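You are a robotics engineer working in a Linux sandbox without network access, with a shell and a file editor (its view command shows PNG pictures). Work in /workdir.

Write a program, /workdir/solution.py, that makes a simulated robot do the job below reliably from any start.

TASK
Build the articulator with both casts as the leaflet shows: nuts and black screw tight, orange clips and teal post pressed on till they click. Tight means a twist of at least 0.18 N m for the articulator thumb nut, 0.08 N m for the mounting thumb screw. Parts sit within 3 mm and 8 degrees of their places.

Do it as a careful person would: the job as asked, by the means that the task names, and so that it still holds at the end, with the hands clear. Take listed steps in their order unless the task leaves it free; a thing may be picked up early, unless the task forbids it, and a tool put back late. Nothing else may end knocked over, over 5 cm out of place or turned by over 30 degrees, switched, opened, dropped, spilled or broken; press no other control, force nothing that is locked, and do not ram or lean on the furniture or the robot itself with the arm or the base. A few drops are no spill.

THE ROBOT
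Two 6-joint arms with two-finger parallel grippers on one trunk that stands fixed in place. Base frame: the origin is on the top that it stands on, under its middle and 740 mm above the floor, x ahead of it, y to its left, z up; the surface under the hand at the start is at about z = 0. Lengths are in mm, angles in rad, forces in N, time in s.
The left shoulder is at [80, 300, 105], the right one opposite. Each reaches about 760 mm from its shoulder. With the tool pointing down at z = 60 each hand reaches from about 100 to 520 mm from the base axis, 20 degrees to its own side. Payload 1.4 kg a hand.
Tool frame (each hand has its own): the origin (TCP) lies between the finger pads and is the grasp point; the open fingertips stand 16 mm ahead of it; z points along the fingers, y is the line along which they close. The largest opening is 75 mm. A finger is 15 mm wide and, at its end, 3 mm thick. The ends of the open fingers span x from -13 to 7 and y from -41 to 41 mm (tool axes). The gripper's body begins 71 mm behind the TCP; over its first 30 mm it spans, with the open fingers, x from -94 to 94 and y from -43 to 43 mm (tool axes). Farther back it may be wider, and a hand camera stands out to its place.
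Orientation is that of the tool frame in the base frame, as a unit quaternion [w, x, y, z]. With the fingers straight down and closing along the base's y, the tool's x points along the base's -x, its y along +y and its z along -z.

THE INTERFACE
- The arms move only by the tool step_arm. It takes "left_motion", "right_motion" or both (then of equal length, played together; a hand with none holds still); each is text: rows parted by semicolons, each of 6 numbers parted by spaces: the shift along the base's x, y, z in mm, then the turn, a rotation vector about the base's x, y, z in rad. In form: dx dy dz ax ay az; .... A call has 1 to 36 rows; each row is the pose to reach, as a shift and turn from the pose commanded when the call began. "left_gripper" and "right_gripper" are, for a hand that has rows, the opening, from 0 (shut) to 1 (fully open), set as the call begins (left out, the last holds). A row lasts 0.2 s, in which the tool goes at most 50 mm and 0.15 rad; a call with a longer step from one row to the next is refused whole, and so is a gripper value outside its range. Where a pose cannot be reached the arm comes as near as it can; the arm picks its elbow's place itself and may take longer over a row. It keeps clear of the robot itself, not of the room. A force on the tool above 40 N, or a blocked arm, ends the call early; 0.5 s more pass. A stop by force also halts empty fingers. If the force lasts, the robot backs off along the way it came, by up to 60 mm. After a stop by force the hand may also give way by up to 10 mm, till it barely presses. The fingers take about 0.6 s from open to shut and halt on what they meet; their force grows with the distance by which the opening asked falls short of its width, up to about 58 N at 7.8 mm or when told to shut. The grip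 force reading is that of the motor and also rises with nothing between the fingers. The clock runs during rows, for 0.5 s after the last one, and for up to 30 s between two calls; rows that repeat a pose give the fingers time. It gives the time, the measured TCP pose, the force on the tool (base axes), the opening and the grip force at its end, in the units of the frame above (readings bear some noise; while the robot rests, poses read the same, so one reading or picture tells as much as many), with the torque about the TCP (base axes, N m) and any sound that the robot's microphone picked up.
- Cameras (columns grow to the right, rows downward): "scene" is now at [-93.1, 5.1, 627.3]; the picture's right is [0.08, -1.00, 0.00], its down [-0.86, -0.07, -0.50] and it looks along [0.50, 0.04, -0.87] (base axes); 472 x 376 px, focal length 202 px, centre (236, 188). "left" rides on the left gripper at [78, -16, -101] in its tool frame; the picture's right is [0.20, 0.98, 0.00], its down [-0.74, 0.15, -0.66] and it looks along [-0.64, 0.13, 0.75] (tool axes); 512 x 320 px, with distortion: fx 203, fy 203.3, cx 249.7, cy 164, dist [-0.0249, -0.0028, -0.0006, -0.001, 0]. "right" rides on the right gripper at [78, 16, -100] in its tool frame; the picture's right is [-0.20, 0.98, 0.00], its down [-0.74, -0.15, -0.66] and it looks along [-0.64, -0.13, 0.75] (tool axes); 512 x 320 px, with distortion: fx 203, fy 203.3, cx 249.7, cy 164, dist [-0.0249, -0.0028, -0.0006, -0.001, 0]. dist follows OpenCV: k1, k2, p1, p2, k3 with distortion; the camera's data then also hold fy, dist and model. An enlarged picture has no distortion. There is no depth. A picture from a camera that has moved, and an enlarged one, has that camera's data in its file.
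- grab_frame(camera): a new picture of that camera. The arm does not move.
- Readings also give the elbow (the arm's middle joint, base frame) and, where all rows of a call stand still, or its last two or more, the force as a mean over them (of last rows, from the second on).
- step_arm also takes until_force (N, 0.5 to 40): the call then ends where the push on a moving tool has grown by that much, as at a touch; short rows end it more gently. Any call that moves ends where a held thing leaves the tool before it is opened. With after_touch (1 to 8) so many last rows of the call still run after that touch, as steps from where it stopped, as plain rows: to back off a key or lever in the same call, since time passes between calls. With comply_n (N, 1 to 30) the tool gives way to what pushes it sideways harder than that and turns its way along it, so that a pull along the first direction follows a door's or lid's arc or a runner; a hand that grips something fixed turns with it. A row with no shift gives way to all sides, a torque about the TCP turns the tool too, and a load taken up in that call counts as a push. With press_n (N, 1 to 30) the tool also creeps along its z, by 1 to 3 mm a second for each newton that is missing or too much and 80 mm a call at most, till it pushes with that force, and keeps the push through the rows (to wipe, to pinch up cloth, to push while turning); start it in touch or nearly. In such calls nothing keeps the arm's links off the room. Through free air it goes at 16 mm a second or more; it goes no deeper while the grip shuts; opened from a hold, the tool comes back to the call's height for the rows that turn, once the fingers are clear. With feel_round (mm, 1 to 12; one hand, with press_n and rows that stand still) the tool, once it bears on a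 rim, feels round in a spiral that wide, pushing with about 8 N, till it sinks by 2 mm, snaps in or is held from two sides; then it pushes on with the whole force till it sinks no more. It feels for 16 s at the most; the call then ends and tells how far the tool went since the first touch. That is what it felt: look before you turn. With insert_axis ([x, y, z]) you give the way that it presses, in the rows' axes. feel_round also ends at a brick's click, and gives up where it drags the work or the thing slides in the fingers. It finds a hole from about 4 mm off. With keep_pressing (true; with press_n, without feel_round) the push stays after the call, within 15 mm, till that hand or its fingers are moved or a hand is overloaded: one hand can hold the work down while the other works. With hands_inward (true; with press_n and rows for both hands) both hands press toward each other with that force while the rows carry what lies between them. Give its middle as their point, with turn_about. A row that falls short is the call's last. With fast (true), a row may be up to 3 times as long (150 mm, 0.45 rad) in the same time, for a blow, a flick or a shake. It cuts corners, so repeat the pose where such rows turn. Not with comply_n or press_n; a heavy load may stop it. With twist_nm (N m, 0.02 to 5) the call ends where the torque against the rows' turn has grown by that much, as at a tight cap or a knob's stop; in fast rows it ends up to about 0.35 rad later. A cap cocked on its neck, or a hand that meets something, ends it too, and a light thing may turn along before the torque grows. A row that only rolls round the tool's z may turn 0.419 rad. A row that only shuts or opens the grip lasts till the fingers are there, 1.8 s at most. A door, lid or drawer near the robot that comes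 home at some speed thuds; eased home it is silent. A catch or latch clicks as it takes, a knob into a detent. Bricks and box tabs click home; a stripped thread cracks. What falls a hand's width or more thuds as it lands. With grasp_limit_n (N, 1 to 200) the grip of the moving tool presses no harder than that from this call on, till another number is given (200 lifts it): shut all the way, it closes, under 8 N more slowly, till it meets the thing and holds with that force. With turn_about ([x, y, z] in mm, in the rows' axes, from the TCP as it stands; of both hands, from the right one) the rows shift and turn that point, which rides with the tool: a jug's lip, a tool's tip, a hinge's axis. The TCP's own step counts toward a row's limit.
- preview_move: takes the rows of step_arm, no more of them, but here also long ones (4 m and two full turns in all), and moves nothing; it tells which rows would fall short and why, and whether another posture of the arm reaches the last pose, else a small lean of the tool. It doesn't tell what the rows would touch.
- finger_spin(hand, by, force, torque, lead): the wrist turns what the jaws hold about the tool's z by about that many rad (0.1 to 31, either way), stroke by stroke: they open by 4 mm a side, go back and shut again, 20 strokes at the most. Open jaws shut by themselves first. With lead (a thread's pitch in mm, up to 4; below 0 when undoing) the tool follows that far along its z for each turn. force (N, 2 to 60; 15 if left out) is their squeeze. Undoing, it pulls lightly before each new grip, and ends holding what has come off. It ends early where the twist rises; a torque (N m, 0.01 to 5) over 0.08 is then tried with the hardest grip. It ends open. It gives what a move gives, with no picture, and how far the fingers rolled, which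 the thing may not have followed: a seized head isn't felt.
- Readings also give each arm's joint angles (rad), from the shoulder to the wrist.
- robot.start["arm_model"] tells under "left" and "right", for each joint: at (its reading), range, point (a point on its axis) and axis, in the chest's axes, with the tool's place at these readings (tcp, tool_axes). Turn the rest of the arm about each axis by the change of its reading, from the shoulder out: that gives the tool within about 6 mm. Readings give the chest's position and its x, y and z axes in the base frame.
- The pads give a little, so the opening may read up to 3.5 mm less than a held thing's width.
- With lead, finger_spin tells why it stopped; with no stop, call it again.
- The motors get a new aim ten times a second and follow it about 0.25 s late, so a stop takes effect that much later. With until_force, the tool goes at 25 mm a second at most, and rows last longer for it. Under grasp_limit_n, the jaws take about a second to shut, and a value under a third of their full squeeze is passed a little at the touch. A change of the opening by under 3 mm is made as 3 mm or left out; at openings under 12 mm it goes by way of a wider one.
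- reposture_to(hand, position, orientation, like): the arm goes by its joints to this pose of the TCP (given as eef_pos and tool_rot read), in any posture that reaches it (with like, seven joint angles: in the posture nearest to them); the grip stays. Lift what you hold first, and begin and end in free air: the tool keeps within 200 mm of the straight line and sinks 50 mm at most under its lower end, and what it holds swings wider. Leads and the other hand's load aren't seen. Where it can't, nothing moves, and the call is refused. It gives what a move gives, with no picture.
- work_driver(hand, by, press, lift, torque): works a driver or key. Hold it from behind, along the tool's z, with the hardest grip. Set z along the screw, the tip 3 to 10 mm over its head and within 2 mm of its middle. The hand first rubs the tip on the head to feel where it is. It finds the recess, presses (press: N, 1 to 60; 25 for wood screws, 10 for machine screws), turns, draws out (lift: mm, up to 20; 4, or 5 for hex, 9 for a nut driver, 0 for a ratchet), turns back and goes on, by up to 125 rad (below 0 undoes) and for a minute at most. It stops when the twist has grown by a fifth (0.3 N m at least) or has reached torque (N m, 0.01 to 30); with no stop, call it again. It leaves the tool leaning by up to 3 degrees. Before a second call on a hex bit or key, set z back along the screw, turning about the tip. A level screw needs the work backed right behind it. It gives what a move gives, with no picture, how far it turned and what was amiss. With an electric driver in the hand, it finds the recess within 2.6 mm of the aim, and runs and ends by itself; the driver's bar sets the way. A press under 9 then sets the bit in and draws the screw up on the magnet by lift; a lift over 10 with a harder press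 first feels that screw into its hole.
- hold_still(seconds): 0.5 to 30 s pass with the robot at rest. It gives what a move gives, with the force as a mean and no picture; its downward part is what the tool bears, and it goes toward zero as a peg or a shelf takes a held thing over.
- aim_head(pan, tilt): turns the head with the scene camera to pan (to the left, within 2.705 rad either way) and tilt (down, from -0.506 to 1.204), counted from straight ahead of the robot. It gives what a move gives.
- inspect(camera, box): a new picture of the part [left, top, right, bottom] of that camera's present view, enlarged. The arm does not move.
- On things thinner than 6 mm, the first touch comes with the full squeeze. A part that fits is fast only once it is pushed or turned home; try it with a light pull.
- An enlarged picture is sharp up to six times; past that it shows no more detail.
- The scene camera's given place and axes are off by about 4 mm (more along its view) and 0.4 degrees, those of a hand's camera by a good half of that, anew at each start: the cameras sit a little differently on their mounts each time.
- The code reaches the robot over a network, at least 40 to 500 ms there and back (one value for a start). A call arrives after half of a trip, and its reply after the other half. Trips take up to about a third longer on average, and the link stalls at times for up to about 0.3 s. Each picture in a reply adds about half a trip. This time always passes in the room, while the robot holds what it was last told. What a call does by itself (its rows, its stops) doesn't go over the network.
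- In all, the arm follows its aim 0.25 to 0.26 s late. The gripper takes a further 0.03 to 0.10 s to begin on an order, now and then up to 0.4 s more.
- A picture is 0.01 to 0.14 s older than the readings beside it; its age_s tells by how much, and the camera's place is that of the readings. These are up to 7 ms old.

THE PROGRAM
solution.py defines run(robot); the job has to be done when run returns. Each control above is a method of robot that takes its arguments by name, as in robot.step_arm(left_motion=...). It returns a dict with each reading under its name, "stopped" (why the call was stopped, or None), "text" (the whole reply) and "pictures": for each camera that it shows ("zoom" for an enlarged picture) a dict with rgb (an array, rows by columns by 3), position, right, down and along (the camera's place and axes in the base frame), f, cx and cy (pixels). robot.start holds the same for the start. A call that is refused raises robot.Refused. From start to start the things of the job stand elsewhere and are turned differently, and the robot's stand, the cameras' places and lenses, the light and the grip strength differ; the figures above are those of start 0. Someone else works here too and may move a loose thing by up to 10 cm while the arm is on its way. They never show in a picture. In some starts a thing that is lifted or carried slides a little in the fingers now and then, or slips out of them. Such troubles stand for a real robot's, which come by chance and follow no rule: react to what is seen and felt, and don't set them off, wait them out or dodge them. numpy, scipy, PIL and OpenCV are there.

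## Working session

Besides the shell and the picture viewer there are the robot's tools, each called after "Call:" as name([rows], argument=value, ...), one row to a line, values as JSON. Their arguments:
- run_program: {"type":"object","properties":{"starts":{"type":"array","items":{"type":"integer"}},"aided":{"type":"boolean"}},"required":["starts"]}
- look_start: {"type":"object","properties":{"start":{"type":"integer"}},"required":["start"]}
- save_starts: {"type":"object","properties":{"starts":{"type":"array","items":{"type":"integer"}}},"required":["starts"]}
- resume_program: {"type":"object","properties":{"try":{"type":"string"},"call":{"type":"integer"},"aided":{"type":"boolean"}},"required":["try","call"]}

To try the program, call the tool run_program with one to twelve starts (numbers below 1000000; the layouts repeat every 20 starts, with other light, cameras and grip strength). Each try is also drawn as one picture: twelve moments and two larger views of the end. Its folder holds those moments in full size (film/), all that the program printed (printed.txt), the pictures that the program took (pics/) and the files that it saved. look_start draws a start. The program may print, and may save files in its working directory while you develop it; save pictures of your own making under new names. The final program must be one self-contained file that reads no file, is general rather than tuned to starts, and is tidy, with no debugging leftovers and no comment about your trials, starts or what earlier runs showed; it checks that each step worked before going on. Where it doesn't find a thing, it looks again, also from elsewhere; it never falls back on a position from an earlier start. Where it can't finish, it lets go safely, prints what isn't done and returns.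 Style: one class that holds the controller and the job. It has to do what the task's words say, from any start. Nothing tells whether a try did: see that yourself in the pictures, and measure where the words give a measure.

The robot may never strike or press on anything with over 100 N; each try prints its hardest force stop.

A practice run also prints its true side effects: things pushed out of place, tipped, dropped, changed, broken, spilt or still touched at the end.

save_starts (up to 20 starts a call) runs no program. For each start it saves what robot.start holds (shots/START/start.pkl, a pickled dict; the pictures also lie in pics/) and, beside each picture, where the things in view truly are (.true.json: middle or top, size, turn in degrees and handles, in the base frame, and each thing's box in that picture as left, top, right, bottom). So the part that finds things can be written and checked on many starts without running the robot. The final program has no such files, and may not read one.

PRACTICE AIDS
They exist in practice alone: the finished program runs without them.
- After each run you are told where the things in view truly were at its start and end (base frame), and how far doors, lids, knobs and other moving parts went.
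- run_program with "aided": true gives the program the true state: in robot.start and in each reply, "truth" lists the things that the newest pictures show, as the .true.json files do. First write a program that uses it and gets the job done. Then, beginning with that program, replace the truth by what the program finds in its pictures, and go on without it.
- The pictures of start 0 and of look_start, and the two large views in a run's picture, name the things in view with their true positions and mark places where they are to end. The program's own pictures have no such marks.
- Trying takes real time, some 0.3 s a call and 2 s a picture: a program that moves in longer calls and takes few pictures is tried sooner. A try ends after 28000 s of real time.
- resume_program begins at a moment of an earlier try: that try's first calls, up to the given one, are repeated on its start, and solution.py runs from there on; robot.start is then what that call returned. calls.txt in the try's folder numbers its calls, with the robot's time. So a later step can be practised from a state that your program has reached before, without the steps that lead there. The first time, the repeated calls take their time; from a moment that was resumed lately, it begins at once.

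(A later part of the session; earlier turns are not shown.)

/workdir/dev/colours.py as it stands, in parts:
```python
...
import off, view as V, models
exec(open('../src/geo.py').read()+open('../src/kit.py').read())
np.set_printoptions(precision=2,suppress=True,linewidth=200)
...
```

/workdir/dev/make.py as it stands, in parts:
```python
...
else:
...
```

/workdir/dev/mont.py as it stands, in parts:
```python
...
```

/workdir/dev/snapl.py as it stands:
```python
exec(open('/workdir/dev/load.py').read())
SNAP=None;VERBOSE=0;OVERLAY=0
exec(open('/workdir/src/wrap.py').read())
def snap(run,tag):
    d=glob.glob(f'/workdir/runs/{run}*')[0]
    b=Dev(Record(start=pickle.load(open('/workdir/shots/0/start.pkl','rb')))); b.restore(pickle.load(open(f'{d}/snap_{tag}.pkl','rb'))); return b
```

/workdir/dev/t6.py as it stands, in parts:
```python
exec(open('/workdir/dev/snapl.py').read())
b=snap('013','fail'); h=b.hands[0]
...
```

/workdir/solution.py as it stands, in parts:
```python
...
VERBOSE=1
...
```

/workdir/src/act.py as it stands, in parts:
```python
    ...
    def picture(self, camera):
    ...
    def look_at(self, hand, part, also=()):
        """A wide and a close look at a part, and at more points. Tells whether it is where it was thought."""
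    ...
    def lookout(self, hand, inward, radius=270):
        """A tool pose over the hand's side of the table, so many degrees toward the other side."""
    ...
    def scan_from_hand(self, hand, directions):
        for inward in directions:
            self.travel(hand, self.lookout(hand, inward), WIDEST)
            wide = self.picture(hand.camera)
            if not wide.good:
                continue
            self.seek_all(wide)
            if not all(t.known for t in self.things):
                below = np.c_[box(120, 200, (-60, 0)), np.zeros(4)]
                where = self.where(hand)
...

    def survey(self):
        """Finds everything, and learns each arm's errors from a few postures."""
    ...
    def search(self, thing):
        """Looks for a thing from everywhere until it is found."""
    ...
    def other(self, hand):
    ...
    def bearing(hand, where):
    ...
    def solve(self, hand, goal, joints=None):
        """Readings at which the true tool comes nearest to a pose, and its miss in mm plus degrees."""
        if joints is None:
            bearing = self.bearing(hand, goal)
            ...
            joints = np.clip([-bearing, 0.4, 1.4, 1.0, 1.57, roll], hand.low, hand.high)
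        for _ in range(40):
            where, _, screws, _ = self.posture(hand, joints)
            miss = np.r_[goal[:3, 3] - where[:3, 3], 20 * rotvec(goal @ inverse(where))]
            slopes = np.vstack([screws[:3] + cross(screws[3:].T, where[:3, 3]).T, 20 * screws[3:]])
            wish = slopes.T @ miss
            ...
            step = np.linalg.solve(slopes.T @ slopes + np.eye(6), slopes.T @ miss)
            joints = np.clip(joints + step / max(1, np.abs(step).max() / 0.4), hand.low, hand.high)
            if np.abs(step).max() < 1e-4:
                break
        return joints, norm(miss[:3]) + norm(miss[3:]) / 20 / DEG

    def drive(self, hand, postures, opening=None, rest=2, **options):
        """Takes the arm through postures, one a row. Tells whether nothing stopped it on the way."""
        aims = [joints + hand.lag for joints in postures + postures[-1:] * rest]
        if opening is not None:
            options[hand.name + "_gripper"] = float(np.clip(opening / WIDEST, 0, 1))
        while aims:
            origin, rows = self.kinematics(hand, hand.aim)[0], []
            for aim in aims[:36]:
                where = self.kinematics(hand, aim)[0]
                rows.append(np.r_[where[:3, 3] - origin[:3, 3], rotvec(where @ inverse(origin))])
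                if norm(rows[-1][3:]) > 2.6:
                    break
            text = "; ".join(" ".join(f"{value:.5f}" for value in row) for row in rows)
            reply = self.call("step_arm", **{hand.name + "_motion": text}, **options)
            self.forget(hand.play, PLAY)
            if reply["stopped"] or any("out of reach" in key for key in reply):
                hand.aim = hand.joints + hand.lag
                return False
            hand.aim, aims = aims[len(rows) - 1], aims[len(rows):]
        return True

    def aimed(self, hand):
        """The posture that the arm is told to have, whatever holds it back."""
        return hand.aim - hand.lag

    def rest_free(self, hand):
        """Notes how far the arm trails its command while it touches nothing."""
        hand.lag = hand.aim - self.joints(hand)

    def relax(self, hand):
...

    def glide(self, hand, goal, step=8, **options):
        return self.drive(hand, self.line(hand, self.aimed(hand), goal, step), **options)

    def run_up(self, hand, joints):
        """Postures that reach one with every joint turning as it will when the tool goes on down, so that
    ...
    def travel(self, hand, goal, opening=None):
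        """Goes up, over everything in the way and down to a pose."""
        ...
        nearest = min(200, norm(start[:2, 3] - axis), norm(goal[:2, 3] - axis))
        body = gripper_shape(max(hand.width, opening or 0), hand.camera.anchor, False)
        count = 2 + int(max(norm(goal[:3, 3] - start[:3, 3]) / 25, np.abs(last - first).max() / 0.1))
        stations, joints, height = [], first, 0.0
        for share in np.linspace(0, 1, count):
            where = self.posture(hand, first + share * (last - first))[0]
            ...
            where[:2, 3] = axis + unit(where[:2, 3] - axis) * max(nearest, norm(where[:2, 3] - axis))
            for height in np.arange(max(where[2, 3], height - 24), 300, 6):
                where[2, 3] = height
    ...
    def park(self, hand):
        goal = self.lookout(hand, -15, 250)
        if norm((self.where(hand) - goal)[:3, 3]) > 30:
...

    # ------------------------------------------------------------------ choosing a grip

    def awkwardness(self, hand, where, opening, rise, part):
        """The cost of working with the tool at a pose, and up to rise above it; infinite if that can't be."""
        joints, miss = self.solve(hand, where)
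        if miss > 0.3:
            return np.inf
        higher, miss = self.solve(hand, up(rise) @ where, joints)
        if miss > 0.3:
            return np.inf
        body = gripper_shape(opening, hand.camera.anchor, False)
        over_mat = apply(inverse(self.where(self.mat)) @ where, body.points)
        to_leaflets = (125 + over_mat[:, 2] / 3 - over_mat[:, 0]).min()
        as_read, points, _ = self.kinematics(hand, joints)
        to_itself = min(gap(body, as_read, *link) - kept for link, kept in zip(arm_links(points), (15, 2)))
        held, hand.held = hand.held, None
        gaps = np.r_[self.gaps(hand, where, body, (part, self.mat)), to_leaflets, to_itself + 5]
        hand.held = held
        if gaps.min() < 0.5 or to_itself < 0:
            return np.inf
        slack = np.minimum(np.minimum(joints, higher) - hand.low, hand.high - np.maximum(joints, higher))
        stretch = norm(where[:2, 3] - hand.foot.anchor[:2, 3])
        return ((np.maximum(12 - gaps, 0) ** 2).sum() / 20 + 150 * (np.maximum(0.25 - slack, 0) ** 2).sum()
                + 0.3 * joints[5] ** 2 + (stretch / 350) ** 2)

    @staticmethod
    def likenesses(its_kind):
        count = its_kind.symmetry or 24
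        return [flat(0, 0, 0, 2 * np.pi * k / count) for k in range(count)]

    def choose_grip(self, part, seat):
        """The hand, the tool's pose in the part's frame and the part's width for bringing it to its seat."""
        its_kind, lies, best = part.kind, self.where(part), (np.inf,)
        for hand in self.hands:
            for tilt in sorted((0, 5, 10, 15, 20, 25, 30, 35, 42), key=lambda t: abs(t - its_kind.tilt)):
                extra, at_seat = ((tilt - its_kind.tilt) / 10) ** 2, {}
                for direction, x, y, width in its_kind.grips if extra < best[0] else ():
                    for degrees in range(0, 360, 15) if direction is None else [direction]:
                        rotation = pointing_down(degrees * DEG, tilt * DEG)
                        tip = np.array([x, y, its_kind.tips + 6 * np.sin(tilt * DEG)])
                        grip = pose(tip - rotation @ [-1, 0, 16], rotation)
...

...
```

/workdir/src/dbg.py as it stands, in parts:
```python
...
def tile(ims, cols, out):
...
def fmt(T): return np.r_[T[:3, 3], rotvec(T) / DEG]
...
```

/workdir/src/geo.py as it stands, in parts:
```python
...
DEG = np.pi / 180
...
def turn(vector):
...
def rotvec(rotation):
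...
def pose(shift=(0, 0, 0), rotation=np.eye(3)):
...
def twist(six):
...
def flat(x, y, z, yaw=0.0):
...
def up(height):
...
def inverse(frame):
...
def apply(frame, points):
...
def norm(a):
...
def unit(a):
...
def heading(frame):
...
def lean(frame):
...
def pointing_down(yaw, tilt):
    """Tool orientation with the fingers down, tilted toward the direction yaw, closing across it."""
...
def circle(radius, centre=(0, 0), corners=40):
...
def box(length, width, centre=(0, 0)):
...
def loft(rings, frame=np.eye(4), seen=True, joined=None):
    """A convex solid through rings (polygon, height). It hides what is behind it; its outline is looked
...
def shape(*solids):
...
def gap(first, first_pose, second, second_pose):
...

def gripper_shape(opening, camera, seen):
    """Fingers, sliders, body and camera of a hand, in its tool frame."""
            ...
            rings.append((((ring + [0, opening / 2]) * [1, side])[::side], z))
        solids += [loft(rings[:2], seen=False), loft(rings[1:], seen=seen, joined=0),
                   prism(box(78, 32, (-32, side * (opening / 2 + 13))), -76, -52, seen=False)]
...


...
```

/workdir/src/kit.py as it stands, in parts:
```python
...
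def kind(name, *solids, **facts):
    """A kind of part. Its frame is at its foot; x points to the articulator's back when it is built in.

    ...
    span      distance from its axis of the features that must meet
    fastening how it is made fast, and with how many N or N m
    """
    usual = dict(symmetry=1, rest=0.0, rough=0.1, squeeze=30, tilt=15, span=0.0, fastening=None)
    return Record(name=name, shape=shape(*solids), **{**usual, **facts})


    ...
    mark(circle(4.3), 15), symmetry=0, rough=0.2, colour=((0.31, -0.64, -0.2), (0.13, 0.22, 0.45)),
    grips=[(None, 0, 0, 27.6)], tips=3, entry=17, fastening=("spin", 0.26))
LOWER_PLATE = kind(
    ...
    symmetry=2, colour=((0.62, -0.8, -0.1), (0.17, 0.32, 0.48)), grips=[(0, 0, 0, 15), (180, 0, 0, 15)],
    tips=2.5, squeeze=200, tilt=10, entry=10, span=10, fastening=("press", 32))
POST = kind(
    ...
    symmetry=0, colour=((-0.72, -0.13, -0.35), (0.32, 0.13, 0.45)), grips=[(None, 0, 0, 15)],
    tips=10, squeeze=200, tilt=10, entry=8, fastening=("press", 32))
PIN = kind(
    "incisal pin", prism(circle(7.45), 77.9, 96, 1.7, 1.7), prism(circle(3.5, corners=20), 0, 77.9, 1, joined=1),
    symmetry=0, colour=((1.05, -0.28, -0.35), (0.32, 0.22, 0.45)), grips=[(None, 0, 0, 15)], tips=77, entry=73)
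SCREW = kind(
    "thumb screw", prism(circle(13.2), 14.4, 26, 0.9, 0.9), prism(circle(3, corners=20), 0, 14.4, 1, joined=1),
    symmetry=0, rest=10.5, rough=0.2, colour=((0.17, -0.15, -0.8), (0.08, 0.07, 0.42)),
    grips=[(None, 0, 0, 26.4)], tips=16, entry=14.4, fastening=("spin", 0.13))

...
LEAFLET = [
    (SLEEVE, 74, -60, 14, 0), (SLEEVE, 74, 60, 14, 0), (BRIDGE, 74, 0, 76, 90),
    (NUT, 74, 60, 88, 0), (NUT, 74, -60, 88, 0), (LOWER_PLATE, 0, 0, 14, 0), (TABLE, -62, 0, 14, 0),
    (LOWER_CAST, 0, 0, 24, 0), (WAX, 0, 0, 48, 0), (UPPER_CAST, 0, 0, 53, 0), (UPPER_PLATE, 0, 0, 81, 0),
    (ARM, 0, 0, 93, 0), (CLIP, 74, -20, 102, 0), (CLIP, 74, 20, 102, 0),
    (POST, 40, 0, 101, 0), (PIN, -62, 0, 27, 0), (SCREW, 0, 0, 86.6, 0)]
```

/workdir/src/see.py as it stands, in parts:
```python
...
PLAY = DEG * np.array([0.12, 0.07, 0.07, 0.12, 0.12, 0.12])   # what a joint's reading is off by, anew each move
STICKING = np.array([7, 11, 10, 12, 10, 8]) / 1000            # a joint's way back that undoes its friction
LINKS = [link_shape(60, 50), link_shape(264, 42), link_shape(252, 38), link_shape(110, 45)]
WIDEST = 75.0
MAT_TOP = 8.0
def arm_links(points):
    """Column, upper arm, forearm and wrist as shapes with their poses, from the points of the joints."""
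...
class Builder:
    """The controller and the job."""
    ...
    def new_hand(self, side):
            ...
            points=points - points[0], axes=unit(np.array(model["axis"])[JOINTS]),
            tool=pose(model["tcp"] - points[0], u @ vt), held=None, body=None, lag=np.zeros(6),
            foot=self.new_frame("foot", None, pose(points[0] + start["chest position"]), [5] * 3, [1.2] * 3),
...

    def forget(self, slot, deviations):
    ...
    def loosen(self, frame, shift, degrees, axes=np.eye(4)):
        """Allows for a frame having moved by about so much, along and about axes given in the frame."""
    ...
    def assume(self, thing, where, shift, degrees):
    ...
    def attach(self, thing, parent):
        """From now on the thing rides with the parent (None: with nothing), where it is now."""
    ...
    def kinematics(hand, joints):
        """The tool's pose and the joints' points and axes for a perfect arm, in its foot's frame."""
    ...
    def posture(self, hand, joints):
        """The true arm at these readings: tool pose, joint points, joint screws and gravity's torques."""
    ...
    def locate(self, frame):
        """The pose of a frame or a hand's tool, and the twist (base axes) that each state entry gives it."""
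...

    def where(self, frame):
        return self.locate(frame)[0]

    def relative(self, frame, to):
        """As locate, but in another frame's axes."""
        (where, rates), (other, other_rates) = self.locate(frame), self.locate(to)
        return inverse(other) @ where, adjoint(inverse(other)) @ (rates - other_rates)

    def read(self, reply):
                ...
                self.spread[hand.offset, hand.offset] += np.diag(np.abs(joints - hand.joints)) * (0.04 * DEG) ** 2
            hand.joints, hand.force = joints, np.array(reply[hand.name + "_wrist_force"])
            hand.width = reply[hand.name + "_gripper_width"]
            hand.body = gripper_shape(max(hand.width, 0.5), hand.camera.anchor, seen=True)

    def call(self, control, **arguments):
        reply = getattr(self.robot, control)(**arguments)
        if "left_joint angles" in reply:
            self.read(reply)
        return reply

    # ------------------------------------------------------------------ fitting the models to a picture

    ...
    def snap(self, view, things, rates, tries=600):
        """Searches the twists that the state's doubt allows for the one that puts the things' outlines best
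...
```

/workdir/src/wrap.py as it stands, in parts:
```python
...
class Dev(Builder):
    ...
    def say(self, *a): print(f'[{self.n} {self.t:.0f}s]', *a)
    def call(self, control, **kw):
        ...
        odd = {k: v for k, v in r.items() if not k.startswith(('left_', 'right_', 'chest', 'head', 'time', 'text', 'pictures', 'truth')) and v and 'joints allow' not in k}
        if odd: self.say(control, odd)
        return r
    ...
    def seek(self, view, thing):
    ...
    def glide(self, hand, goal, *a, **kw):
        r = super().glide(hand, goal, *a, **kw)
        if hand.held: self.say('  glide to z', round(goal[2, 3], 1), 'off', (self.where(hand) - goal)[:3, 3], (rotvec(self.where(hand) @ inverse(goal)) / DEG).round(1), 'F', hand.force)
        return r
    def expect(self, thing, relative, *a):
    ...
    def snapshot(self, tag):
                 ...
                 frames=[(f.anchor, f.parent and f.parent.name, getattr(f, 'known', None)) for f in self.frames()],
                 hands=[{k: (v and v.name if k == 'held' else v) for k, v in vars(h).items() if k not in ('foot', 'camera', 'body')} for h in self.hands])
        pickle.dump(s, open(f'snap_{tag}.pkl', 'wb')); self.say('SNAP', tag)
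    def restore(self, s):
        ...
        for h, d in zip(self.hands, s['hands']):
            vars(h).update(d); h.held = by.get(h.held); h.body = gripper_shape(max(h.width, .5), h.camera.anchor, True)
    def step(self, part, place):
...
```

```bash
cd /workdir && cp -r src src_v1 && python3 - <<'EOF'
s=open('src/act.py').read()
head=s[:s.index('    # ------------------------------------------------------------------ choosing a grip')]

head=head.replace('''            self.travel(hand, self.lookout(hand, inward), WIDEST)
''','''            self.travel(hand, self.lookout(hand, inward), None if hand.held else WIDEST)
''')
head=head.replace('''        for _ in range(40):
            where, _, screws, _ = self.posture(hand, joints)
            miss = np.r_[goal[:3, 3] - where[:3, 3], 20 * rotvec(goal @ inverse(where))]
''','''        last = np.inf
        for _ in range(40):
            where, _, screws, _ = self.posture(hand, joints)
            miss = np.r_[goal[:3, 3] - where[:3, 3], 20 * rotvec(goal @ inverse(where))]
            if norm(miss) < 0.01 or abs(last - norm(miss)) < 0.005 * norm(miss):
                break
''')
head=head.replace('''            joints = np.clip(joints + step / max(1, np.abs(step).max() / 0.4), hand.low, hand.high)
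            if np.abs(step).max() < 1e-4:
                break
''','''            joints = np.clip(joints + step / max(1, np.abs(step).max() / 0.4), hand.low, hand.high)
            last = norm(miss)
''')
a=head.index('    def drive('); b=head.index('    def aimed(')
head=head[:a]+'''    def drive(self, hand, postures, opening=None, rest=2, **options):
        """Takes the arm through postures, one a row or more if need be. Tells whether nothing stopped it."""
        aims, limits = [hand.aim], np.array([48, 0.145]) * (3 if options.get("fast") else 1)
        for joints in postures + postures[-1:] * rest:
            step = inverse(self.kinematics(hand, aims[-1])[0]) @ self.kinematics(hand, joints + hand.lag)[0]
            share = (np.array([norm(step[:3, 3]), norm(rotvec(step))]) / limits).max()
            aims += list(np.linspace(aims[-1], joints + hand.lag, 2 + int(share) + int(share / 1.5))[1:])
        if opening is not None:
            options[hand.name + "_gripper"] = float(np.clip(opening / WIDEST, 0, 1))
        for first in range(1, len(aims), 36):
            origin, rows = self.kinematics(hand, hand.aim)[0], [np.zeros(6)]
            for aim in aims[first:first + 36]:
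                where = self.kinematics(hand, aim)[0]
                rotation = rotvec(where @ inverse(origin))
                rotation = min(rotation, rotation - 2 * np.pi * unit(rotation), key=lambda r: norm(r - rows[-1][3:]))
                rows.append(np.r_[where[:3, 3] - origin[:3, 3], rotation])
            text = "; ".join(" ".join(f"{value:.5f}" for value in row) for row in rows[1:])
            reply = self.call("step_arm", **{hand.name + "_motion": text}, **options)
            self.forget(hand.play, PLAY)
            if reply["stopped"] or any("out of reach" in key for key in reply):
                hand.aim = hand.joints + hand.lag
                return False
            hand.aim = aim
        return True

'''+head[b:]
head=head.replace('''    def rest_free(self, hand):
        """Notes how far the arm trails its command while it touches nothing."""
        hand.lag = hand.aim - self.joints(hand)
''','''    def rest_free(self, hand, share=1.0):
        """Notes how far the arm trails its command while it touches nothing."""
        hand.lag = hand.lag + share * (hand.aim - self.joints(hand) - hand.lag)
''')
head=head.replace('''        stations, joints, height = [], first, 0.0
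''','''        floor = MAT_TOP + 16 + (40 + hand.held.kind.tips if hand.held else 70)
        floor *= norm(goal[:2, 3] - start[:2, 3]) > 40
        stations, joints, height = [], first, 0.0
''')
head=head.replace('''np.arange(max(where[2, 3], height - 24), 300, 6)''','''np.arange(max(where[2, 3], height - 24, floor), 300, 6)''')
head=head.replace('''goal = self.lookout(hand, -15, 250)''','''goal = self.lookout(hand, -40, 250)''')

tail='''    # ------------------------------------------------------------------ choosing a grip

    def awkwardness(self, hand, where, opening, rise, part):
        """The cost of working with the tool at a pose, and up to rise above it; infinite if that can't be."""
        stretch = norm(where[:2, 3] - hand.foot.anchor[:2, 3])
        if norm(where[:2, 3] - self.other(hand).foot.anchor[:2, 3]) < 220:
            return np.inf
        joints, miss = self.solve(hand, where)
        if miss > 0.3:
            return np.inf
        higher, miss = self.solve(hand, up(rise) @ where, joints)
        if miss > 0.3:
            return np.inf
        body = self.gripper(hand, opening)
        over_mat = apply(inverse(self.where(self.mat)) @ where, body.points)
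        to_leaflets = (125 + over_mat[:, 2] / 3 - over_mat[:, 0]).min()
        as_read, points, _ = self.kinematics(hand, joints)
        to_itself = min(gap(body, as_read, *link) - kept for link, kept in zip(arm_links(points), (15, 2)))
        held, hand.held = hand.held, None
        gaps = np.r_[self.gaps(hand, where, body, (part, self.mat)), to_leaflets, to_itself + 5]
        hand.held = held
        if gaps.min() < 0.5 or to_itself < 0:
            return np.inf
        slack = np.minimum(np.minimum(joints, higher) - hand.low, hand.high - np.maximum(joints, higher))
        return ((np.maximum(12 - gaps, 0) ** 2).sum() / 20 + 150 * (np.maximum(0.25 - slack, 0) ** 2).sum()
                + 0.3 * joints[5] ** 2 + (stretch / 350) ** 2)

    def to_take(self, grip, part, where):
        return self.awkwardness(grip.hand, where @ grip.tool, grip.width + 18, 35, part)

    def to_seat(self, grip, part, seat):
        return self.awkwardness(grip.hand, seat @ grip.tool, grip.width + 10, part.kind.entry + 8, part)

    @staticmethod
    def likenesses(its_kind):
        count = its_kind.symmetry or 24
        return [flat(0, 0, 0, 2 * np.pi * k / count) for k in range(count)]

    def grips(self, its_kind):
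        """Each way to hold a part, the best tilts first. Those alike but for the part's symmetry share a key."""
        for tilt in sorted((0, 5, 10, 15, 20, 25, 30, 35, 42), key=lambda t: abs(t - its_kind.tilt)):
            for direction, x, y, width in its_kind.grips:
                for degrees in range(0, 360, 15) if direction is None else [direction]:
                    rotation = pointing_down(degrees * DEG, tilt * DEG)
                    tip = np.array([x, y, its_kind.tips + 6 * np.sin(tilt * DEG)])
                    for hand in self.hands:
                        yield Record(hand=hand, tool=pose(tip - rotation @ [-1, 0, 16], rotation), width=width,
                                     cost=((tilt - its_kind.tilt) / 10) ** 2,
                                     key=(hand.name, tilt, x, degrees if its_kind.symmetry else 0))

    def choose_grip(self, part, lies, seat):
        """The best grip to take a part where it lies and put it on a seat; either pose may be None."""
        best, at_seat = Record(cost=np.inf), {}
        for grip in self.grips(part.kind):
            if grip.cost + at_seat.get(grip.key, 0) >= best.cost:
                continue
            if lies is not None:
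                grip.cost += self.to_take(grip, part, lies)
            if seat is not None and grip.cost < best.cost:
                if grip.key not in at_seat:
                    at_seat[grip.key] = min(self.to_seat(grip, part, seat @ turned)
                                            for turned in self.likenesses(part.kind))
                grip.cost += at_seat[grip.key]
            if grip.cost < best.cost:
                best = grip
        return best

    def changeover(self, part, seat):
        """A grip and a free pose on the mat to bring a part to, from where it is easily taken to its seat."""
        first, second = self.choose_grip(part, self.where(part), None), self.choose_grip(part, None, seat)
        best = np.inf, first, None
        if first.cost + second.cost == np.inf:
            return best
        spots = [self.where(self.mat) @ flat(x, y, 0) for x in range(-70, 71, 35) for y in range(-400, 401, 40)]
        spots = [spot for spot in spots if all(gap(part.kind.shape, spot, t.kind.shape, self.where(t)) > 24
                                               for t in self.things[1:] if t.anchor is not None and t is not part)]
        spots.sort(key=lambda spot: sum((norm(spot[:2, 3] - grip.hand.foot.anchor[:2, 3]) - 280) ** 2
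                                        for grip in (first, second)))
        for spot in spots[:6]:
            poses = [spot @ flat(0, 0, 0, degrees * DEG) for degrees in range(0, 360, 30)]
            down, again = (np.array([self.to_take(grip, part, where) for where in poses]) for grip in (first, second))
            alike = part.kind.symmetry or len(poses)
            costs = first.cost + second.cost + down + np.tile(again.reshape(alike, -1).min(0), alike)
            if costs.min() < best[0]:
                best = costs.min(), first, poses[costs.argmin()]
        return best

    # ------------------------------------------------------------------ taking a part

    def fetch(self, part, place):
        """Takes a part, if need be by way of a free spot, so that it can be brought to its place."""
        changeovers = 0 if part.kind in (PIN, SCREW) else 3
        for _ in range(10):
            self.search(self.base)
            self.search(part)
            seat = self.where(self.base) @ place
            grip, spot = self.choose_grip(part, self.where(part), seat), None
            if grip.cost > 25 and changeovers:
                cost, first, free_spot = self.changeover(part, seat)
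                if cost + 10 < grip.cost:
                    grip, spot = first, free_spot
            if grip.cost == np.inf:
                raise RuntimeError(f"no hand can bring the {part.name} to its place")
            if self.pick(part, grip):
                if spot is None:
                    return grip
                changeovers -= 1
                self.set_down(part, grip, spot)
        raise RuntimeError(f"the {part.name} couldn't be taken")

    def pick(self, part, grip):
        hand = grip.hand
        self.park(self.other(hand))
        above = part.kind.shape.high[2] - part.kind.tips + 18
        self.travel(hand, up(above) @ self.where(part) @ grip.tool, grip.width + 18)
        if all(self.near(part, grip, height) for height in (2, 0)) and self.grasp(part, grip):
            return True
        self.look_again(hand, part)
        return False

    def look_again(self, hand, part):
        """Backs off from a part that isn't where it was thought to be, and looks for it round there."""
        self.travel(hand, up(50) @ self.where(hand), WIDEST)
        part.parent, part.anchor, part.known = None, self.where(part), False
        self.seek(self.picture(hand.camera), part)

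    def near(self, part, grip, height):
        """Looks at a part again, and if it is still there brings the open fingers to height over the grip."""
        self.loosen(part, (0.4, 0.4, 0), (0, 0, 0.5))
        if not self.look_at(grip.hand, part):
            return False
        self.rest_free(grip.hand)
        return self.glide(grip.hand, up(height) @ self.where(part) @ grip.tool, 6)

    def holds(self, grip):
        return abs(grip.hand.width - grip.width + 1) < 4.5

    def grasp(self, part, grip):
        hand = grip.hand
        self.drive(hand, [self.aimed(hand)], 0, rest=8, grasp_limit_n=part.kind.squeeze)
        if self.holds(grip):
            hand.held = part
            self.loosen(part, (1, 1, 0.25), (0.7, 0.7, 2))
            if self.look_at(hand, part):
                self.attach(part, hand)
                return True
        self.let_go(grip)
        return False

    def let_go(self, grip):
        hand = grip.hand
        if hand.held and hand.held.parent is hand:
            self.attach(hand.held, None)
        hand.held = None
        self.drive(hand, [self.aimed(hand)], grip.width + 10, rest=4)

    def carrying(self, part, where):
        """The tool's pose that puts a held part at a pose."""
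        return where @ inverse(self.relative(part, part.parent)[0])

    def still_held(self, part, grip, also=()):
        """Looks at the part in the fingers, in which it may have moved a little."""
        self.loosen(part, (0.3, 0.1, 0.3), (0.2, 0.6, 0.2), inverse(part.anchor) @ up(8))
        return self.holds(grip) and self.look_at(grip.hand, part, also)

    def set_down(self, part, grip, spot):
        hand = grip.hand
        self.travel(hand, self.carrying(part, up(12) @ spot))
        if self.still_held(part, grip):
            self.glide(hand, self.carrying(part, up(-4) @ spot), 3)
        self.let_go(grip)
        self.assume(part, spot, (2, 2, 0.05), (0.05, 0.05, 2))
        self.look_at(hand, part)

    # ------------------------------------------------------------------ placing a part

    def misfit(self, part, place):
        """How far a part's mating features lie beside those of its place, and how high it is over it."""
        miss = inverse(place) @ self.relative(part, self.base)[0]
        return norm(miss[:2, 3]) + part.kind.span * abs(heading(miss)) + 10 * lean(miss), miss[2, 3]

    def line_up(self, part, grip, place):
        """Brings the held part just over its place, looking and correcting in turn."""
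        hand, hover = grip.hand, part.kind.entry + 4
        for attempt in range(6):
            self.loosen(self.base, (0.15, 0.15, 0), (0, 0, 0.1))
            guide = apply(self.where(self.base) @ place @ up(part.kind.entry - 12), np.c_[box(30, 30), np.zeros(4)])
            if not self.still_held(part, grip, [guide]):
                return False
            if not self.base.known:
                self.search(self.base)
                self.travel(hand, self.carrying(part, up(hover) @ self.where(self.base) @ place))
                continue
            self.rest_free(hand, 1 / (attempt + 1))
            beside, height = self.misfit(part, place)
            if beside < 0.7 + 0.2 * attempt and abs(height - hover) < 3:
                break
            goal = self.carrying(part, up(hover) @ self.where(self.base) @ place)
            self.drive(hand, self.run_up(hand, self.solve(hand, goal, self.joints(hand))[0]))
        return True

    def wiggle(self, part, hand, where, radius):
        postures = [self.aimed(hand)]
        for x, y in np.vstack([circle(radius, corners=10), circle(radius / 2, corners=6), (0, 0)]):
            turned = x * y / radius / max(part.kind.span, 15)
            postures.append(self.solve(hand, self.carrying(part, where @ flat(x, y, 0, turned)), postures[-1])[0])
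        self.drive(hand, postures)

    def lower(self, part, grip, place):
        """Lowers the lined-up part onto its place, wiggling it where it catches. Tells whether it got there."""
        hand, entry = grip.hand, part.kind.entry
        for height, good in [(entry - 9, entry - 4)] * (entry > 14) + [(-5, 2)]:
            speed = 2 if height > entry - 20 else 5
            self.glide(hand, self.carrying(part, up(height) @ self.where(self.base) @ place), speed)
            for radius in (1.5, 2.5, None):
                if height > 0 and self.misfit(part, place)[1] < good:
                    break
                if not self.still_held(part, grip):
                    return False
                if self.misfit(part, place)[1] < good:
                    break
                if not radius:
                    return False
                self.wiggle(part, hand, up(height - 2) @ self.where(self.base) @ place, radius)
        return True

    def put(self, part, grip, place):
        """Brings a held part to its place and leaves it there. Tells whether it then sits as it should."""
        hand, hover = grip.hand, up(part.kind.entry + 5)
        place = place @ min(self.likenesses(part.kind),
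                            key=lambda turned: self.to_seat(grip, part, self.where(self.base) @ place @ turned))
        self.travel(hand, self.carrying(part, hover @ self.where(self.base) @ place))
        for _ in range(5):
            if not self.line_up(part, grip, place):
                self.let_go(grip)
                self.look_again(hand, part)
                return False
            if self.lower(part, grip, place):
                break
            self.glide(hand, self.carrying(part, hover @ self.where(self.base) @ place))
        self.relax(hand)
        self.let_go(grip)
        self.attach(part, self.base)
        self.loosen(part, (0.5, 0.5, 1), (1, 1, 1))
        self.look_at(hand, part)
        beside, height = self.misfit(part, place)
        if beside > 3 or height > 2.4:
            self.attach(part, None)
            return False
        self.expect(part, place, (0.4, 0.4, 0.5), (0.3, 0.3, 2))
        return True

    # ------------------------------------------------------------------ making a part fast

    def longest_stroke(self, part, centre):
        """The hand and the tool's headings, 8 degrees apart, of the longest clockwise roll about a point."""
        best = None, []
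        for leaning in (3, 9):
            for hand in self.hands:
                run = []
                for yaw in self.bearing(hand, pose(centre)) + DEG * np.arange(120, -121, -8):
                    joints, miss = self.solve(hand, pose(centre, pointing_down(yaw, 0)))
                    free = miss < leaning and self.awkwardness(hand, self.posture(hand, joints)[0], 40, 0, part) < 25
                    run = run + [yaw] if free else []
                    best = max(best, (hand, run), key=lambda stroke: len(stroke[1]))
            if len(best[1]) > 12:
                break
        if len(best[1]) < 5:
            raise RuntimeError(f"no hand can turn the {part.name}")
        return best

    def rolled(self, hand, centre, yaws):
        postures = [None]
        for yaw in yaws:
            postures.append(self.solve(hand, pose(centre, pointing_down(yaw, 0)), postures[-1])[0])
        return postures[1:]

    def screw_down(self, part, place):
        """Spins a nut or screw down with a light grip, stroke by stroke, and tightens it with a hard one."""
        on_axis = apply(place, [0, 0, part.kind.tips + 17])
        hand, yaws = self.longest_stroke(part, apply(self.where(self.base), on_axis))
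        self.park(self.other(hand))
        self.travel(hand, pose(apply(self.where(self.base), on_axis + [0, 0, 28]), pointing_down(yaws[0], 0)), 42)
        self.look_at(hand, part)
        self.glide(hand, pose(apply(self.where(self.base), on_axis), pointing_down(yaws[0], 0)), 5)
        resists = False
        for _ in range(4 + int(600 / len(yaws))):
            self.loosen(part, (0.1, 0.1, 0.7), (0, 0, 0))
            self.loosen(self.base, (0.3, 0.3, 0), (0, 0, 0.3))
            self.look_at(hand, part)
            self.rest_free(hand, 0.5)
            centre = apply(self.where(self.base), on_axis)
            postures = self.rolled(hand, centre, yaws[::2])
            if resists and self.tighten(part, hand, centre, yaws):
                self.expect(part, place @ flat(0, 0, 0, heading(self.relative(part, self.base)[0])),
                            (0.3, 0.3, 0.3), (0.3, 0.3, 50))
                return
            resists = resists or not self.drive(hand, postures[:1] * 5 + postures, 0, rest=1,
                                                grasp_limit_n=18, twist_nm=0.08, fast=True)
            reached = np.argmin([abs(joints[5] - hand.joints[5]) for joints in postures])
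            self.drive(hand, [self.joints(hand)] * 2 + postures[reached::-1], 42, fast=True)
        raise RuntimeError(f"the {part.name} doesn't get tight")

    def tighten(self, part, hand, centre, yaws):
        """Turns on in small steps with the hardest grip. Tells whether the wanted twist was reached."""
        postures = self.rolled(hand, centre, np.arange(yaws[0], yaws[:9][-1], -3 * DEG))
        self.drive(hand, postures[:1], 0, rest=6, grasp_limit_n=200)
        for joints in postures:
            self.drive(hand, [joints], rest=0)
            wound_up = STIFFNESS[5] * (hand.joints[5] - hand.aim[5])
            tight = min(hand.torque[2], wound_up + 0.05) > part.kind.torque
            if tight:
                break
        self.drive(hand, [self.joints(hand)], rest=1)
        self.drive(hand, [self.joints(hand)], 42, rest=3)
        return tight

    # ------------------------------------------------------------------ the job

    def step(self, part, place):
        for _ in range(5):
            if self.put(part, self.fetch(part, up(part.kind.proud) @ place), up(part.kind.proud) @ place):
                break
        else:
            raise RuntimeError(f"the {part.name} doesn't go into its place")
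        if part.kind.torque:
            self.screw_down(part, place)

    def work(self):
        if not self.mat.known:
            self.survey()
        for _, x, y, z, degrees in LEAFLET[self.done:]:
            self.step(self.parts[self.done], flat(x, y, z, degrees * DEG))
            self.done += 1
'''
s=head+tail
s=s.replace('''        body = gripper_shape(max(hand.width, opening or 0), hand.camera.anchor, False)
''','''        body = self.gripper(hand, max(hand.width, opening or 0))
''')
open('src/act.py','w').write(s)

s=open('src/see.py').read()
s=s.replace('''    def where(self, frame):
        return self.locate(frame)[0]
''','''    def where(self, frame):
        if frame is None:
            return np.eye(4)
        if frame in self.hands:
            return self.posture(frame, self.joints(frame))[0]
        return self.where(frame.parent) @ frame.anchor @ twist(self.state[frame.slot])
''')
s=s.replace('''            hand.width = reply[hand.name + "_gripper_width"]
            hand.body = gripper_shape(max(hand.width, 0.5), hand.camera.anchor, seen=True)
''','''            hand.width = reply[hand.name + "_gripper_width"]
            hand.body = self.gripper(hand, hand.width)

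    @staticmethod
    def gripper(hand, opening):
        opening = round(float(np.clip(opening, 0.5, WIDEST + 1)), 1)
        if opening not in hand.shapes:
            hand.shapes[opening] = gripper_shape(opening, hand.camera.anchor)
        return hand.shapes[opening]
''')
s=s.replace('''hand.joints, hand.force = joints, np.array(reply[hand.name + "_wrist_force"])''','''hand.joints, hand.force, hand.torque = joints, reply[hand.name + "_wrist_force"], reply[hand.name + "_ft_torque"]''')
s=s.replace('''held=None, body=None, lag''','''held=None, shapes={}, lag''')
s=s.replace('''LINKS = [''','''STIFFNESS = np.array([80, 80, 80, 10, 10, 5])                  # of the joints, in N m for each rad
LINKS = [''')
open('src/see.py','w').write(s)

s=open('src/geo.py').read()
s=s.replace('def gripper_shape(opening, camera, seen):','def gripper_shape(opening, camera):').replace('loft(rings[1:], seen=seen, joined=0)','loft(rings[1:], joined=0)')
open('src/geo.py','w').write(s)

s=open('src/kit.py').read()
s=s.replace('''    fastening how it is made fast, and with how many N or N m
''','''    proud     how far over its place it stays until it is screwed down or pressed on
    torque    the twist in N m to tighten it with, well over what it needs
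    clicks    whether it is pressed on
''').replace('''span=0.0, fastening=None)''','''span=0.0, proud=0.0,
                 torque=0.0, clicks=False)''')
s=s.replace('entry=17, fastening=("spin", 0.26))','entry=9.5, proud=7.5, torque=0.36)')
s=s.replace('span=10, fastening=("press", 32))','span=10, clicks=True)').replace('entry=8, fastening=("press", 32))','entry=8, clicks=True)')
s=s.replace('entry=14.4, fastening=("spin", 0.13))','entry=14.4, torque=0.2)')
open('src/kit.py','w').write(s)

s=open('src/wrap.py').read()
a=s.index('    def choose_grip'); b=s.index('    def glide(')
s=s[:a]+'''    def choose_grip(self, part, lies, seat):
        t = time.process_time(); g = super().choose_grip(part, lies, seat)
        if g.cost < np.inf:
            T = (seat if lies is None else lies) @ g.tool
            self.say('grip', part.name, g.hand.name, 'yaw', round(heading(T) / DEG % 360 - 180), 'tilt', round(180 - lean(T) / DEG), f'cost {g.cost:.1f} {time.process_time() - t:.1f}s', 'take' * (lies is not None), 'seat' * (seat is not None))
        else: self.say('no grip', part.name, f'{time.process_time() - t:.1f}s')
        return g
    def changeover(self, part, seat):
        r = super().changeover(part, seat); self.say('changeover', round(r[0], 1), None if r[2] is None else fmt(r[2])); return r
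    def grasp(self, part, grip):
        ok = super().grasp(part, grip); hand = grip.hand
        self.say('grasp', ok, hand.width, 'tool miss', self.relative(hand, part)[0][:3, 3] - grip.tool[:3, 3], 'at', fmt(self.where(part)).round(1))
        return ok
    def misfit(self, part, place):
        r = super().misfit(part, place); T = self.relative(part, self.base)[0]
        self.say('  misfit', round(r[0], 2), T[:3, 3] - place[:3, 3], fmt(inverse(place) @ T)[3:])
        return r
    def wiggle(self, *a): self.say('WIGGLE', a[-1]); super().wiggle(*a)
    def longest_stroke(self, *a):
        h, y = r = super().longest_stroke(*a); self.say('stroke', h.name, round(y[0] / DEG), round(y[-1] / DEG)); return r
    def rolled(self, hand, centre, yaws):
        self.say('  roll: part z', round(self.relative(self.parts[self.done], self.base)[0][2, 3], 1), 'tool off', (self.where(hand)[:3, 3] - centre).round(1), 'base', fmt(self.where(self.base))[[0, 1, 5]])
        return super().rolled(hand, centre, yaws)
    def drive(self, hand, ps, *a, **k):
        r = super().drive(hand, ps, *a, **k)
        if k.get('rest') == 0: self.say('    twist', hand.torque[2], round(STIFFNESS[5] * (hand.joints[5] - hand.aim[5]), 2), 'J6', round(hand.joints[5] / DEG, 1), hand.width)
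        return r
'''+s[b:]
s=s.replace("        if hand.held: self.say('  glide","        if hand.held and VERBOSE: self.say('  glide")
s=s.replace("('foot', 'camera', 'body')","('foot', 'camera', 'body', 'shapes')").replace("h.body = gripper_shape(max(h.width, .5), h.camera.anchor, True)","h.shapes = {}; h.body = self.gripper(h, h.width)")
s=s.replace("if odd: self.say(control, odd)","if odd: self.say(control, {k: v for k, v in odd.items() if not k.startswith('stopped ')})")
open('src/wrap.py','w').write(s)
EOF
cat > dev/t7.py <<'EOF'
exec(open('/workdir/dev/snapl.py').read())
b=snap('017','7')
for k in (3,4,7,8,9):
    _,x,y,z,d=LEAFLET[k]; p=b.parts[k]; seat=b.where(b.base)@flat(x,y,z+p.kind.proud,d*DEG)
    if not p.known: print('unknown',p.name); continue
    g=b.choose_grip(p,b.where(p),seat)
    t=time.time(); b.changeover(p,seat); print(time.time()-t)
EOF
python3 dev/t7.py | cut -c1-140
```

```text
[220 0s] grip thumb nut (4) right yaw 0 tilt 25 cost 3.8 3.0s take seat
[220 0s] grip thumb nut (4) right yaw 0 tilt 15 cost 0.6 0.8s take 
[220 0s] grip thumb nut (4) left yaw 0 tilt 15 cost 0.8 0.9s  seat
[220 0s] changeover 3.1 [195.12  -8.77   8.     0.     0.    60.42]
2.504460334777832
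[220 0s] grip thumb nut (5) right yaw 0 tilt 15 cost 2.1 1.9s take seat
[220 0s] grip thumb nut (5) right yaw 0 tilt 15 cost 0.7 0.8s take 
[220 0s] grip thumb nut (5) left yaw 0 tilt 15 cost 1.1 1.4s  seat
[220 0s] changeover 3.5 [195.12  -8.77   8.     0.     0.    60.42]
2.970686197280884
[220 0s] no grip lower cast (8) 0.5s
[220 0s] grip lower cast (8) right yaw -59 tilt 0 cost 4.5 0.4s take 
[220 0s] grip lower cast (8) left yaw 0 tilt 20 cost 2.9 0.6s  seat
[220 0s] changeover 10.9 [230.41 -48.51   8.    -0.     0.    30.42]
1.8543806076049805
unknown wax bite (9)
[220 0s] grip upper cast (10) right yaw 60 tilt 15 cost 2.2 0.4s take seat
[220 0s] grip upper cast (10) right yaw 0 tilt 15 cost 0.4 0.1s take 
[220 0s] grip upper cast (10) left yaw -60 tilt 15 cost 0.6 0.3s  seat
[220 0s] changeover 3.0 [195.41 -48.77   8.    -0.     0.    30.42]
1.1450433731079102
```

```bash
cd /workdir && cat > src/x_p.py <<'EOF'

def bring(b, part, place):
    grip = b.fetch(part, place)
    place = place @ min(b.likenesses(part.kind), key=lambda t: b.to_seat(grip, part, b.where(b.base) @ place @ t))
    b.travel(grip.hand, b.carrying(part, up(part.kind.entry + 5) @ b.where(b.base) @ place))
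    b.line_up(part, grip, place)
    return grip, place
def probe(b, hand, part, place, heights):
    goal = b.carrying(part, b.where(b.base) @ place)
    for h in heights:
        Builder.glide(b, hand, up(h) @ goal, 1.5, rest=1)
        b.say('   h', h, 'part in base', fmt(b.relative(part, b.base)[0]), hand.force)
        if (b.where(hand) - goal)[2, 3] > h + 7: break
def experiment(b):
    for k in STEPS:
        b.done = k; part = b.parts[k]; _, x, y, z, d = LEAFLET[k]; place = flat(x, y, z, d * DEG)
        if k > 7: part.kind.entry += 4
        grip, place = bring(b, part, place); hand = grip.hand
        b.snapshot(f'{k}a')
        probe(b, hand, part, place, np.arange(part.kind.entry, -20, -3))
        b.look_at(hand, part); b.say('part in base', fmt(b.relative(part, b.base)[0]))
        b.relax(hand); b.let_go(grip)
        b.attach(part, b.base); b.loosen(part, (0.5, 0.5, 1), (1, 1, 1))
        b.look_at(hand, part); b.say('RELEASED', part.name, fmt(b.relative(part, b.base)[0]))
        b.done = k + 1; b.snapshot(k + 1)
STEPS = range(7, 11)
EOF
python3 dev/make.py -v 0 --snap 017:7 --exp x_p --ov 1
```

```text
/workdir/runs/017_start0 call 220
```

Call:
resume_program(try="017_start0", call=220)

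```text
start 0: the program ran to its end; ended at 584 s after 118 calls; force stops 0; side effects: ar bite is still touched; picture: runs/018_start0/film.png
truly, at the start (base frame, mm): column sleeve middle [286.0, 215.0, 39.0], turned -90.0 degrees; column sleeve middle [286.0, 265.0, 39.0], turned -90.0 degrees; hinge bridge middle [233.0, 315.0, 26.0], turned 0.0 degrees; pin table middle [266.0, -395.0, 14.0], turned -90.0 degrees; lower mounting plate middle [186.0, -220.0, 16.0], turned -90.0 degrees; lower study cast middle [184.0, -310.0, 22.0], turned -90.0 degrees; upper study cast middle [270.0, -315.0, 25.0], turned -90.0 degrees; upper mounting plate middle [274.0, -225.0, 14.0], turned -90.0 degrees; upper arm middle [236.0, 385.0, 23.0], turned -90.0 degrees; incisal pin middle [191.0, 460.0, 56.0], turned -90.0 degrees; articulator thumb nut middle [344.0, -240.0, 16.0], turned -90.0 degrees; hinge clip middle [231.0, 210.0, 15.0], turned -90.0 degrees; articulator thumb nut middle [344.0, -305.0, 16.0], turned -90.0 degrees; hinge clip middle [231.0, 262.0, 15.0], turned -90.0 degrees; rest post middle [176.0, 230.0, 22.0], turned -90.0 degrees; articulator leaflet middle [519.0, -239.0, 133.0], turned -93.0 degrees
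truly, at the end (base frame, mm): column sleeve middle [310.0, 25.0, 53.0], turned -123.0 degrees; column sleeve middle [310.0, 145.0, 53.0], turned -122.0 degrees; hinge bridge middle [309.0, 85.0, 102.0], turned -90.0 degrees; pin table middle [174.0, 85.0, 28.0], turned 16.0 degrees; lower mounting plate middle [236.0, 85.0, 30.0], turned -89.0 degrees; lower study cast middle [253.0, 86.0, 49.0], turned -89.0 degrees; wax bite middle [198.0, -365.0, 52.0], turned -90.0 degrees; upper study cast middle [270.0, -315.0, 25.0], turned -90.0 degrees; upper mounting plate middle [274.0, -225.0, 14.0], turned -90.0 degrees; upper arm middle [235.0, 385.0, 23.0], turned -90.0 degrees; articulator thumb nut middle [344.0, -240.0, 16.0], turned -90.0 degrees; hinge clip middle [231.0, 210.0, 15.0], turned -90.0 degrees; articulator thumb nut middle [344.0, -305.0, 16.0], turned -90.0 degrees; hinge clip middle [231.0, 262.0, 15.0], turned -90.0 degrees; mounting thumb screw middle [236.0, 460.0, 32.0], turned -90.0 degrees; rest post middle [176.0, 230.0, 22.0], turned -90.0 degrees
 4.5 0.4s take 
[220 0s] grip lower cast (8) left yaw 0 tilt 20 cost 2.9 0.7s  seat
[220 0s] changeover 10.9 [230.41 -48.51   8.    -0.     0.    30.42]
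[233 393s] grasp True 57.6 tool miss [-0.33 -0.89 -0.08] at [ 187.7 -309.4    8.    -0.3   -0.1    0.9]
[241 406s] grip lower cast (8) right yaw 31 tilt 20 cost 4.7 1.0s take seat
[248 421s]   pic r 665  [-0.  0. -0.  0.  0.  0.] low8:99 rig:100 LOST ['base'] 
[252 426s] grasp True 58.1 tool miss [-1.49 -0.15 -1.79] at [230.5 -49.7   7.9  -0.6  -0.1  30.4]
[263 455s]   found thumb screw (17) [231.6 461.8  18.5  -0.   -0.    0.4]
[277 478s]   found wax bite (9) [ 188.3 -397.     8.    -0.    -0.     0.3]
[303 528s]   found base [245.6  85.9   8.    0.   -0.    0.8]
[309 542s]   misfit 4.12 [ 3.76 -1.08 11.37] [ 0.36 -0.77 -0.31]
[312 546s]   misfit 1.79 [ 1.48 -0.82 11.18] [0.23 0.26 0.16]
[315 549s]   misfit 0.73 [ 0.37 -0.48  9.31] [0.09 0.36 0.27]
[315 549s] SNAP 7a
[316 552s]    h 5 part in base [ 0.33  0.76 31.13  0.26  0.27  0.24] [0.2, 0.2, 0.3]
[317 553s]    h 2 part in base [-0.3   1.39 29.41  0.36  0.23  0.36] [0.0, 0.8, 0.8]
[318 555s]    h -1 part in base [-0.5   0.88 28.83  0.41  0.21  0.36] [1.4, 1.1, 2.9]
[319 556s]    h -4 part in base [-0.14  0.77 28.7   0.58  0.02  0.34] [-0.3, 0.0, 4.9]
[321 556s] part in base [ 0.17  0.42 29.58  0.62  0.09  0.34]
[325 560s] RELEASED lower cast (8) [ 3.8   0.28 27.23 -0.85  0.72 -1.82]
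[325 560s] SNAP 8
[325 560s] grip wax bite (9) right yaw 0 tilt 15 cost 3.6 0.3s take seat
[336 580s] grasp True 56.3 tool miss [-0.29  0.01 -1.26] at [ 188.4 -397.3    8.    -0.    -0.3    0.4]
[338 584s] step_arm {'right hand out of reach, approached as far as the arm can': "row 3 (row 3: the arm would meet the robot's body; short by 12.0 mm and 0.0 rad)"}
Traceback (most recent call last):
  File "solution.py", line 1533, in run
    try: (EXPERIMENT or Dev.work)(b)
         ~~~~~~~~~~~~~~~~~~~~~~~~^^^
  File "solution.py", line 1563, in experiment
    grip, place = bring(b, part, place); hand = grip.hand
                  ~~~~~^^^^^^^^^^^^^^^^
  File "solution.py", line 1550, in bring
    b.travel(grip.hand, b.carrying(part, up(part.kind.entry + 5) @ b.where(b.base) @ place))
    ~~~~~~~~^^^^^^^^^^^^^^^^^^^^^^^^^^^^^^^^^^^^^^^^^^^^^^^^^^^^^^^^^^^^^^^^^^^^^^^^^^^^^^^^
  File "solution.py", line 1083, in travel
    raise RuntimeError(f"the {hand.name} arm was stopped on its way")
RuntimeError: the right arm was stopped on its way

[338 584s] SNAP fail
real time 245 cpu 25
```

```bash
cd /workdir && cut -c1-200 runs/018_start0/printed.txt | head -n -18
```

```text
[220 0s] no grip lower cast (8) 0.5s
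[220 0s] grip lower cast (8) right yaw -59 tilt 0 cost 4.5 0.4s take 
[220 0s] grip lower cast (8) left yaw 0 tilt 20 cost 2.9 0.7s  seat
[220 0s] changeover 10.9 [230.41 -48.51   8.    -0.     0.    30.42]
[233 393s] grasp True 57.6 tool miss [-0.33 -0.89 -0.08] at [ 187.7 -309.4    8.    -0.3   -0.1    0.9]
[241 406s] grip lower cast (8) right yaw 31 tilt 20 cost 4.7 1.0s take seat
[248 421s]   pic r 665  [-0.  0. -0.  0.  0.  0.] low8:99 rig:100 LOST ['base'] 
[252 426s] grasp True 58.1 tool miss [-1.49 -0.15 -1.79] at [230.5 -49.7   7.9  -0.6  -0.1  30.4]
[263 455s]   found thumb screw (17) [231.6 461.8  18.5  -0.   -0.    0.4]
[277 478s]   found wax bite (9) [ 188.3 -397.     8.    -0.    -0.     0.3]
[303 528s]   found base [245.6  85.9   8.    0.   -0.    0.8]
[309 542s]   misfit 4.12 [ 3.76 -1.08 11.37] [ 0.36 -0.77 -0.31]
[312 546s]   misfit 1.79 [ 1.48 -0.82 11.18] [0.23 0.26 0.16]
[315 549s]   misfit 0.73 [ 0.37 -0.48  9.31] [0.09 0.36 0.27]
[315 549s] SNAP 7a
[316 552s]    h 5 part in base [ 0.33  0.76 31.13  0.26  0.27  0.24] [0.2, 0.2, 0.3]
[317 553s]    h 2 part in base [-0.3   1.39 29.41  0.36  0.23  0.36] [0.0, 0.8, 0.8]
[318 555s]    h -1 part in base [-0.5   0.88 28.83  0.41  0.21  0.36] [1.4, 1.1, 2.9]
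[319 556s]    h -4 part in base [-0.14  0.77 28.7   0.58  0.02  0.34] [-0.3, 0.0, 4.9]
[321 556s] part in base [ 0.17  0.42 29.58  0.62  0.09  0.34]
[325 560s] RELEASED lower cast (8) [ 3.8   0.28 27.23 -0.85  0.72 -1.82]
[325 560s] SNAP 8
[325 560s] grip wax bite (9) right yaw 0 tilt 15 cost 3.6 0.3s take seat
```

```bash
cd /workdir/runs/018_start0 && ls ov_* | tr '\n' ' ' && python3 ../../dev/mont.py /workdir/pics/m.png 2 0.85 ov_0247.jpg ov_0248.jpg ov_0303.jpg ov_0308.jpg ov_0315.jpg ov_0325.jpg
```

```text
ov_0225.jpg ov_0226.jpg ov_0228.jpg ov_0229.jpg ov_0232.jpg ov_0233.jpg ov_0236.jpg ov_0237.jpg ov_0240.jpg ov_0241.jpg ov_0244.jpg ov_0245.jpg ov_0247.jpg ov_0248.jpg ov_0251.jpg ov_0252.jpg ov_0255.jpg ov_0256.jpg ov_0260.jpg ov_0261.jpg ov_0263.jpg ov_0264.jpg ov_0266.jpg ov_0267.jpg ov_0269.jpg ov_0270.jpg ov_0271.jpg ov_0272.jpg ov_0273.jpg ov_0274.jpg ov_0275.jpg ov_0277.jpg ov_0278.jpg ov_0280.jpg ov_0281.jpg ov_0283.jpg ov_0284.jpg ov_0286.jpg ov_0287.jpg ov_0290.jpg ov_0291.jpg ov_0293.jpg ov_0294.jpg ov_0296.jpg ov_0297.jpg ov_0299.jpg ov_0300.jpg ov_0301.jpg ov_0302.jpg ov_0303.jpg ov_0304.jpg ov_0305.jpg ov_0308.jpg ov_0309.jpg ov_0311.jpg ov_0312.jpg ov_0314.jpg ov_0315.jpg ov_0320.jpg ov_0321.jpg ov_0324.jpg ov_0325.jpg ov_0328.jpg ov_0329.jpg ov_0331.jpg ov_0332.jpg ov_0335.jpg ov_0336.jpg 
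```

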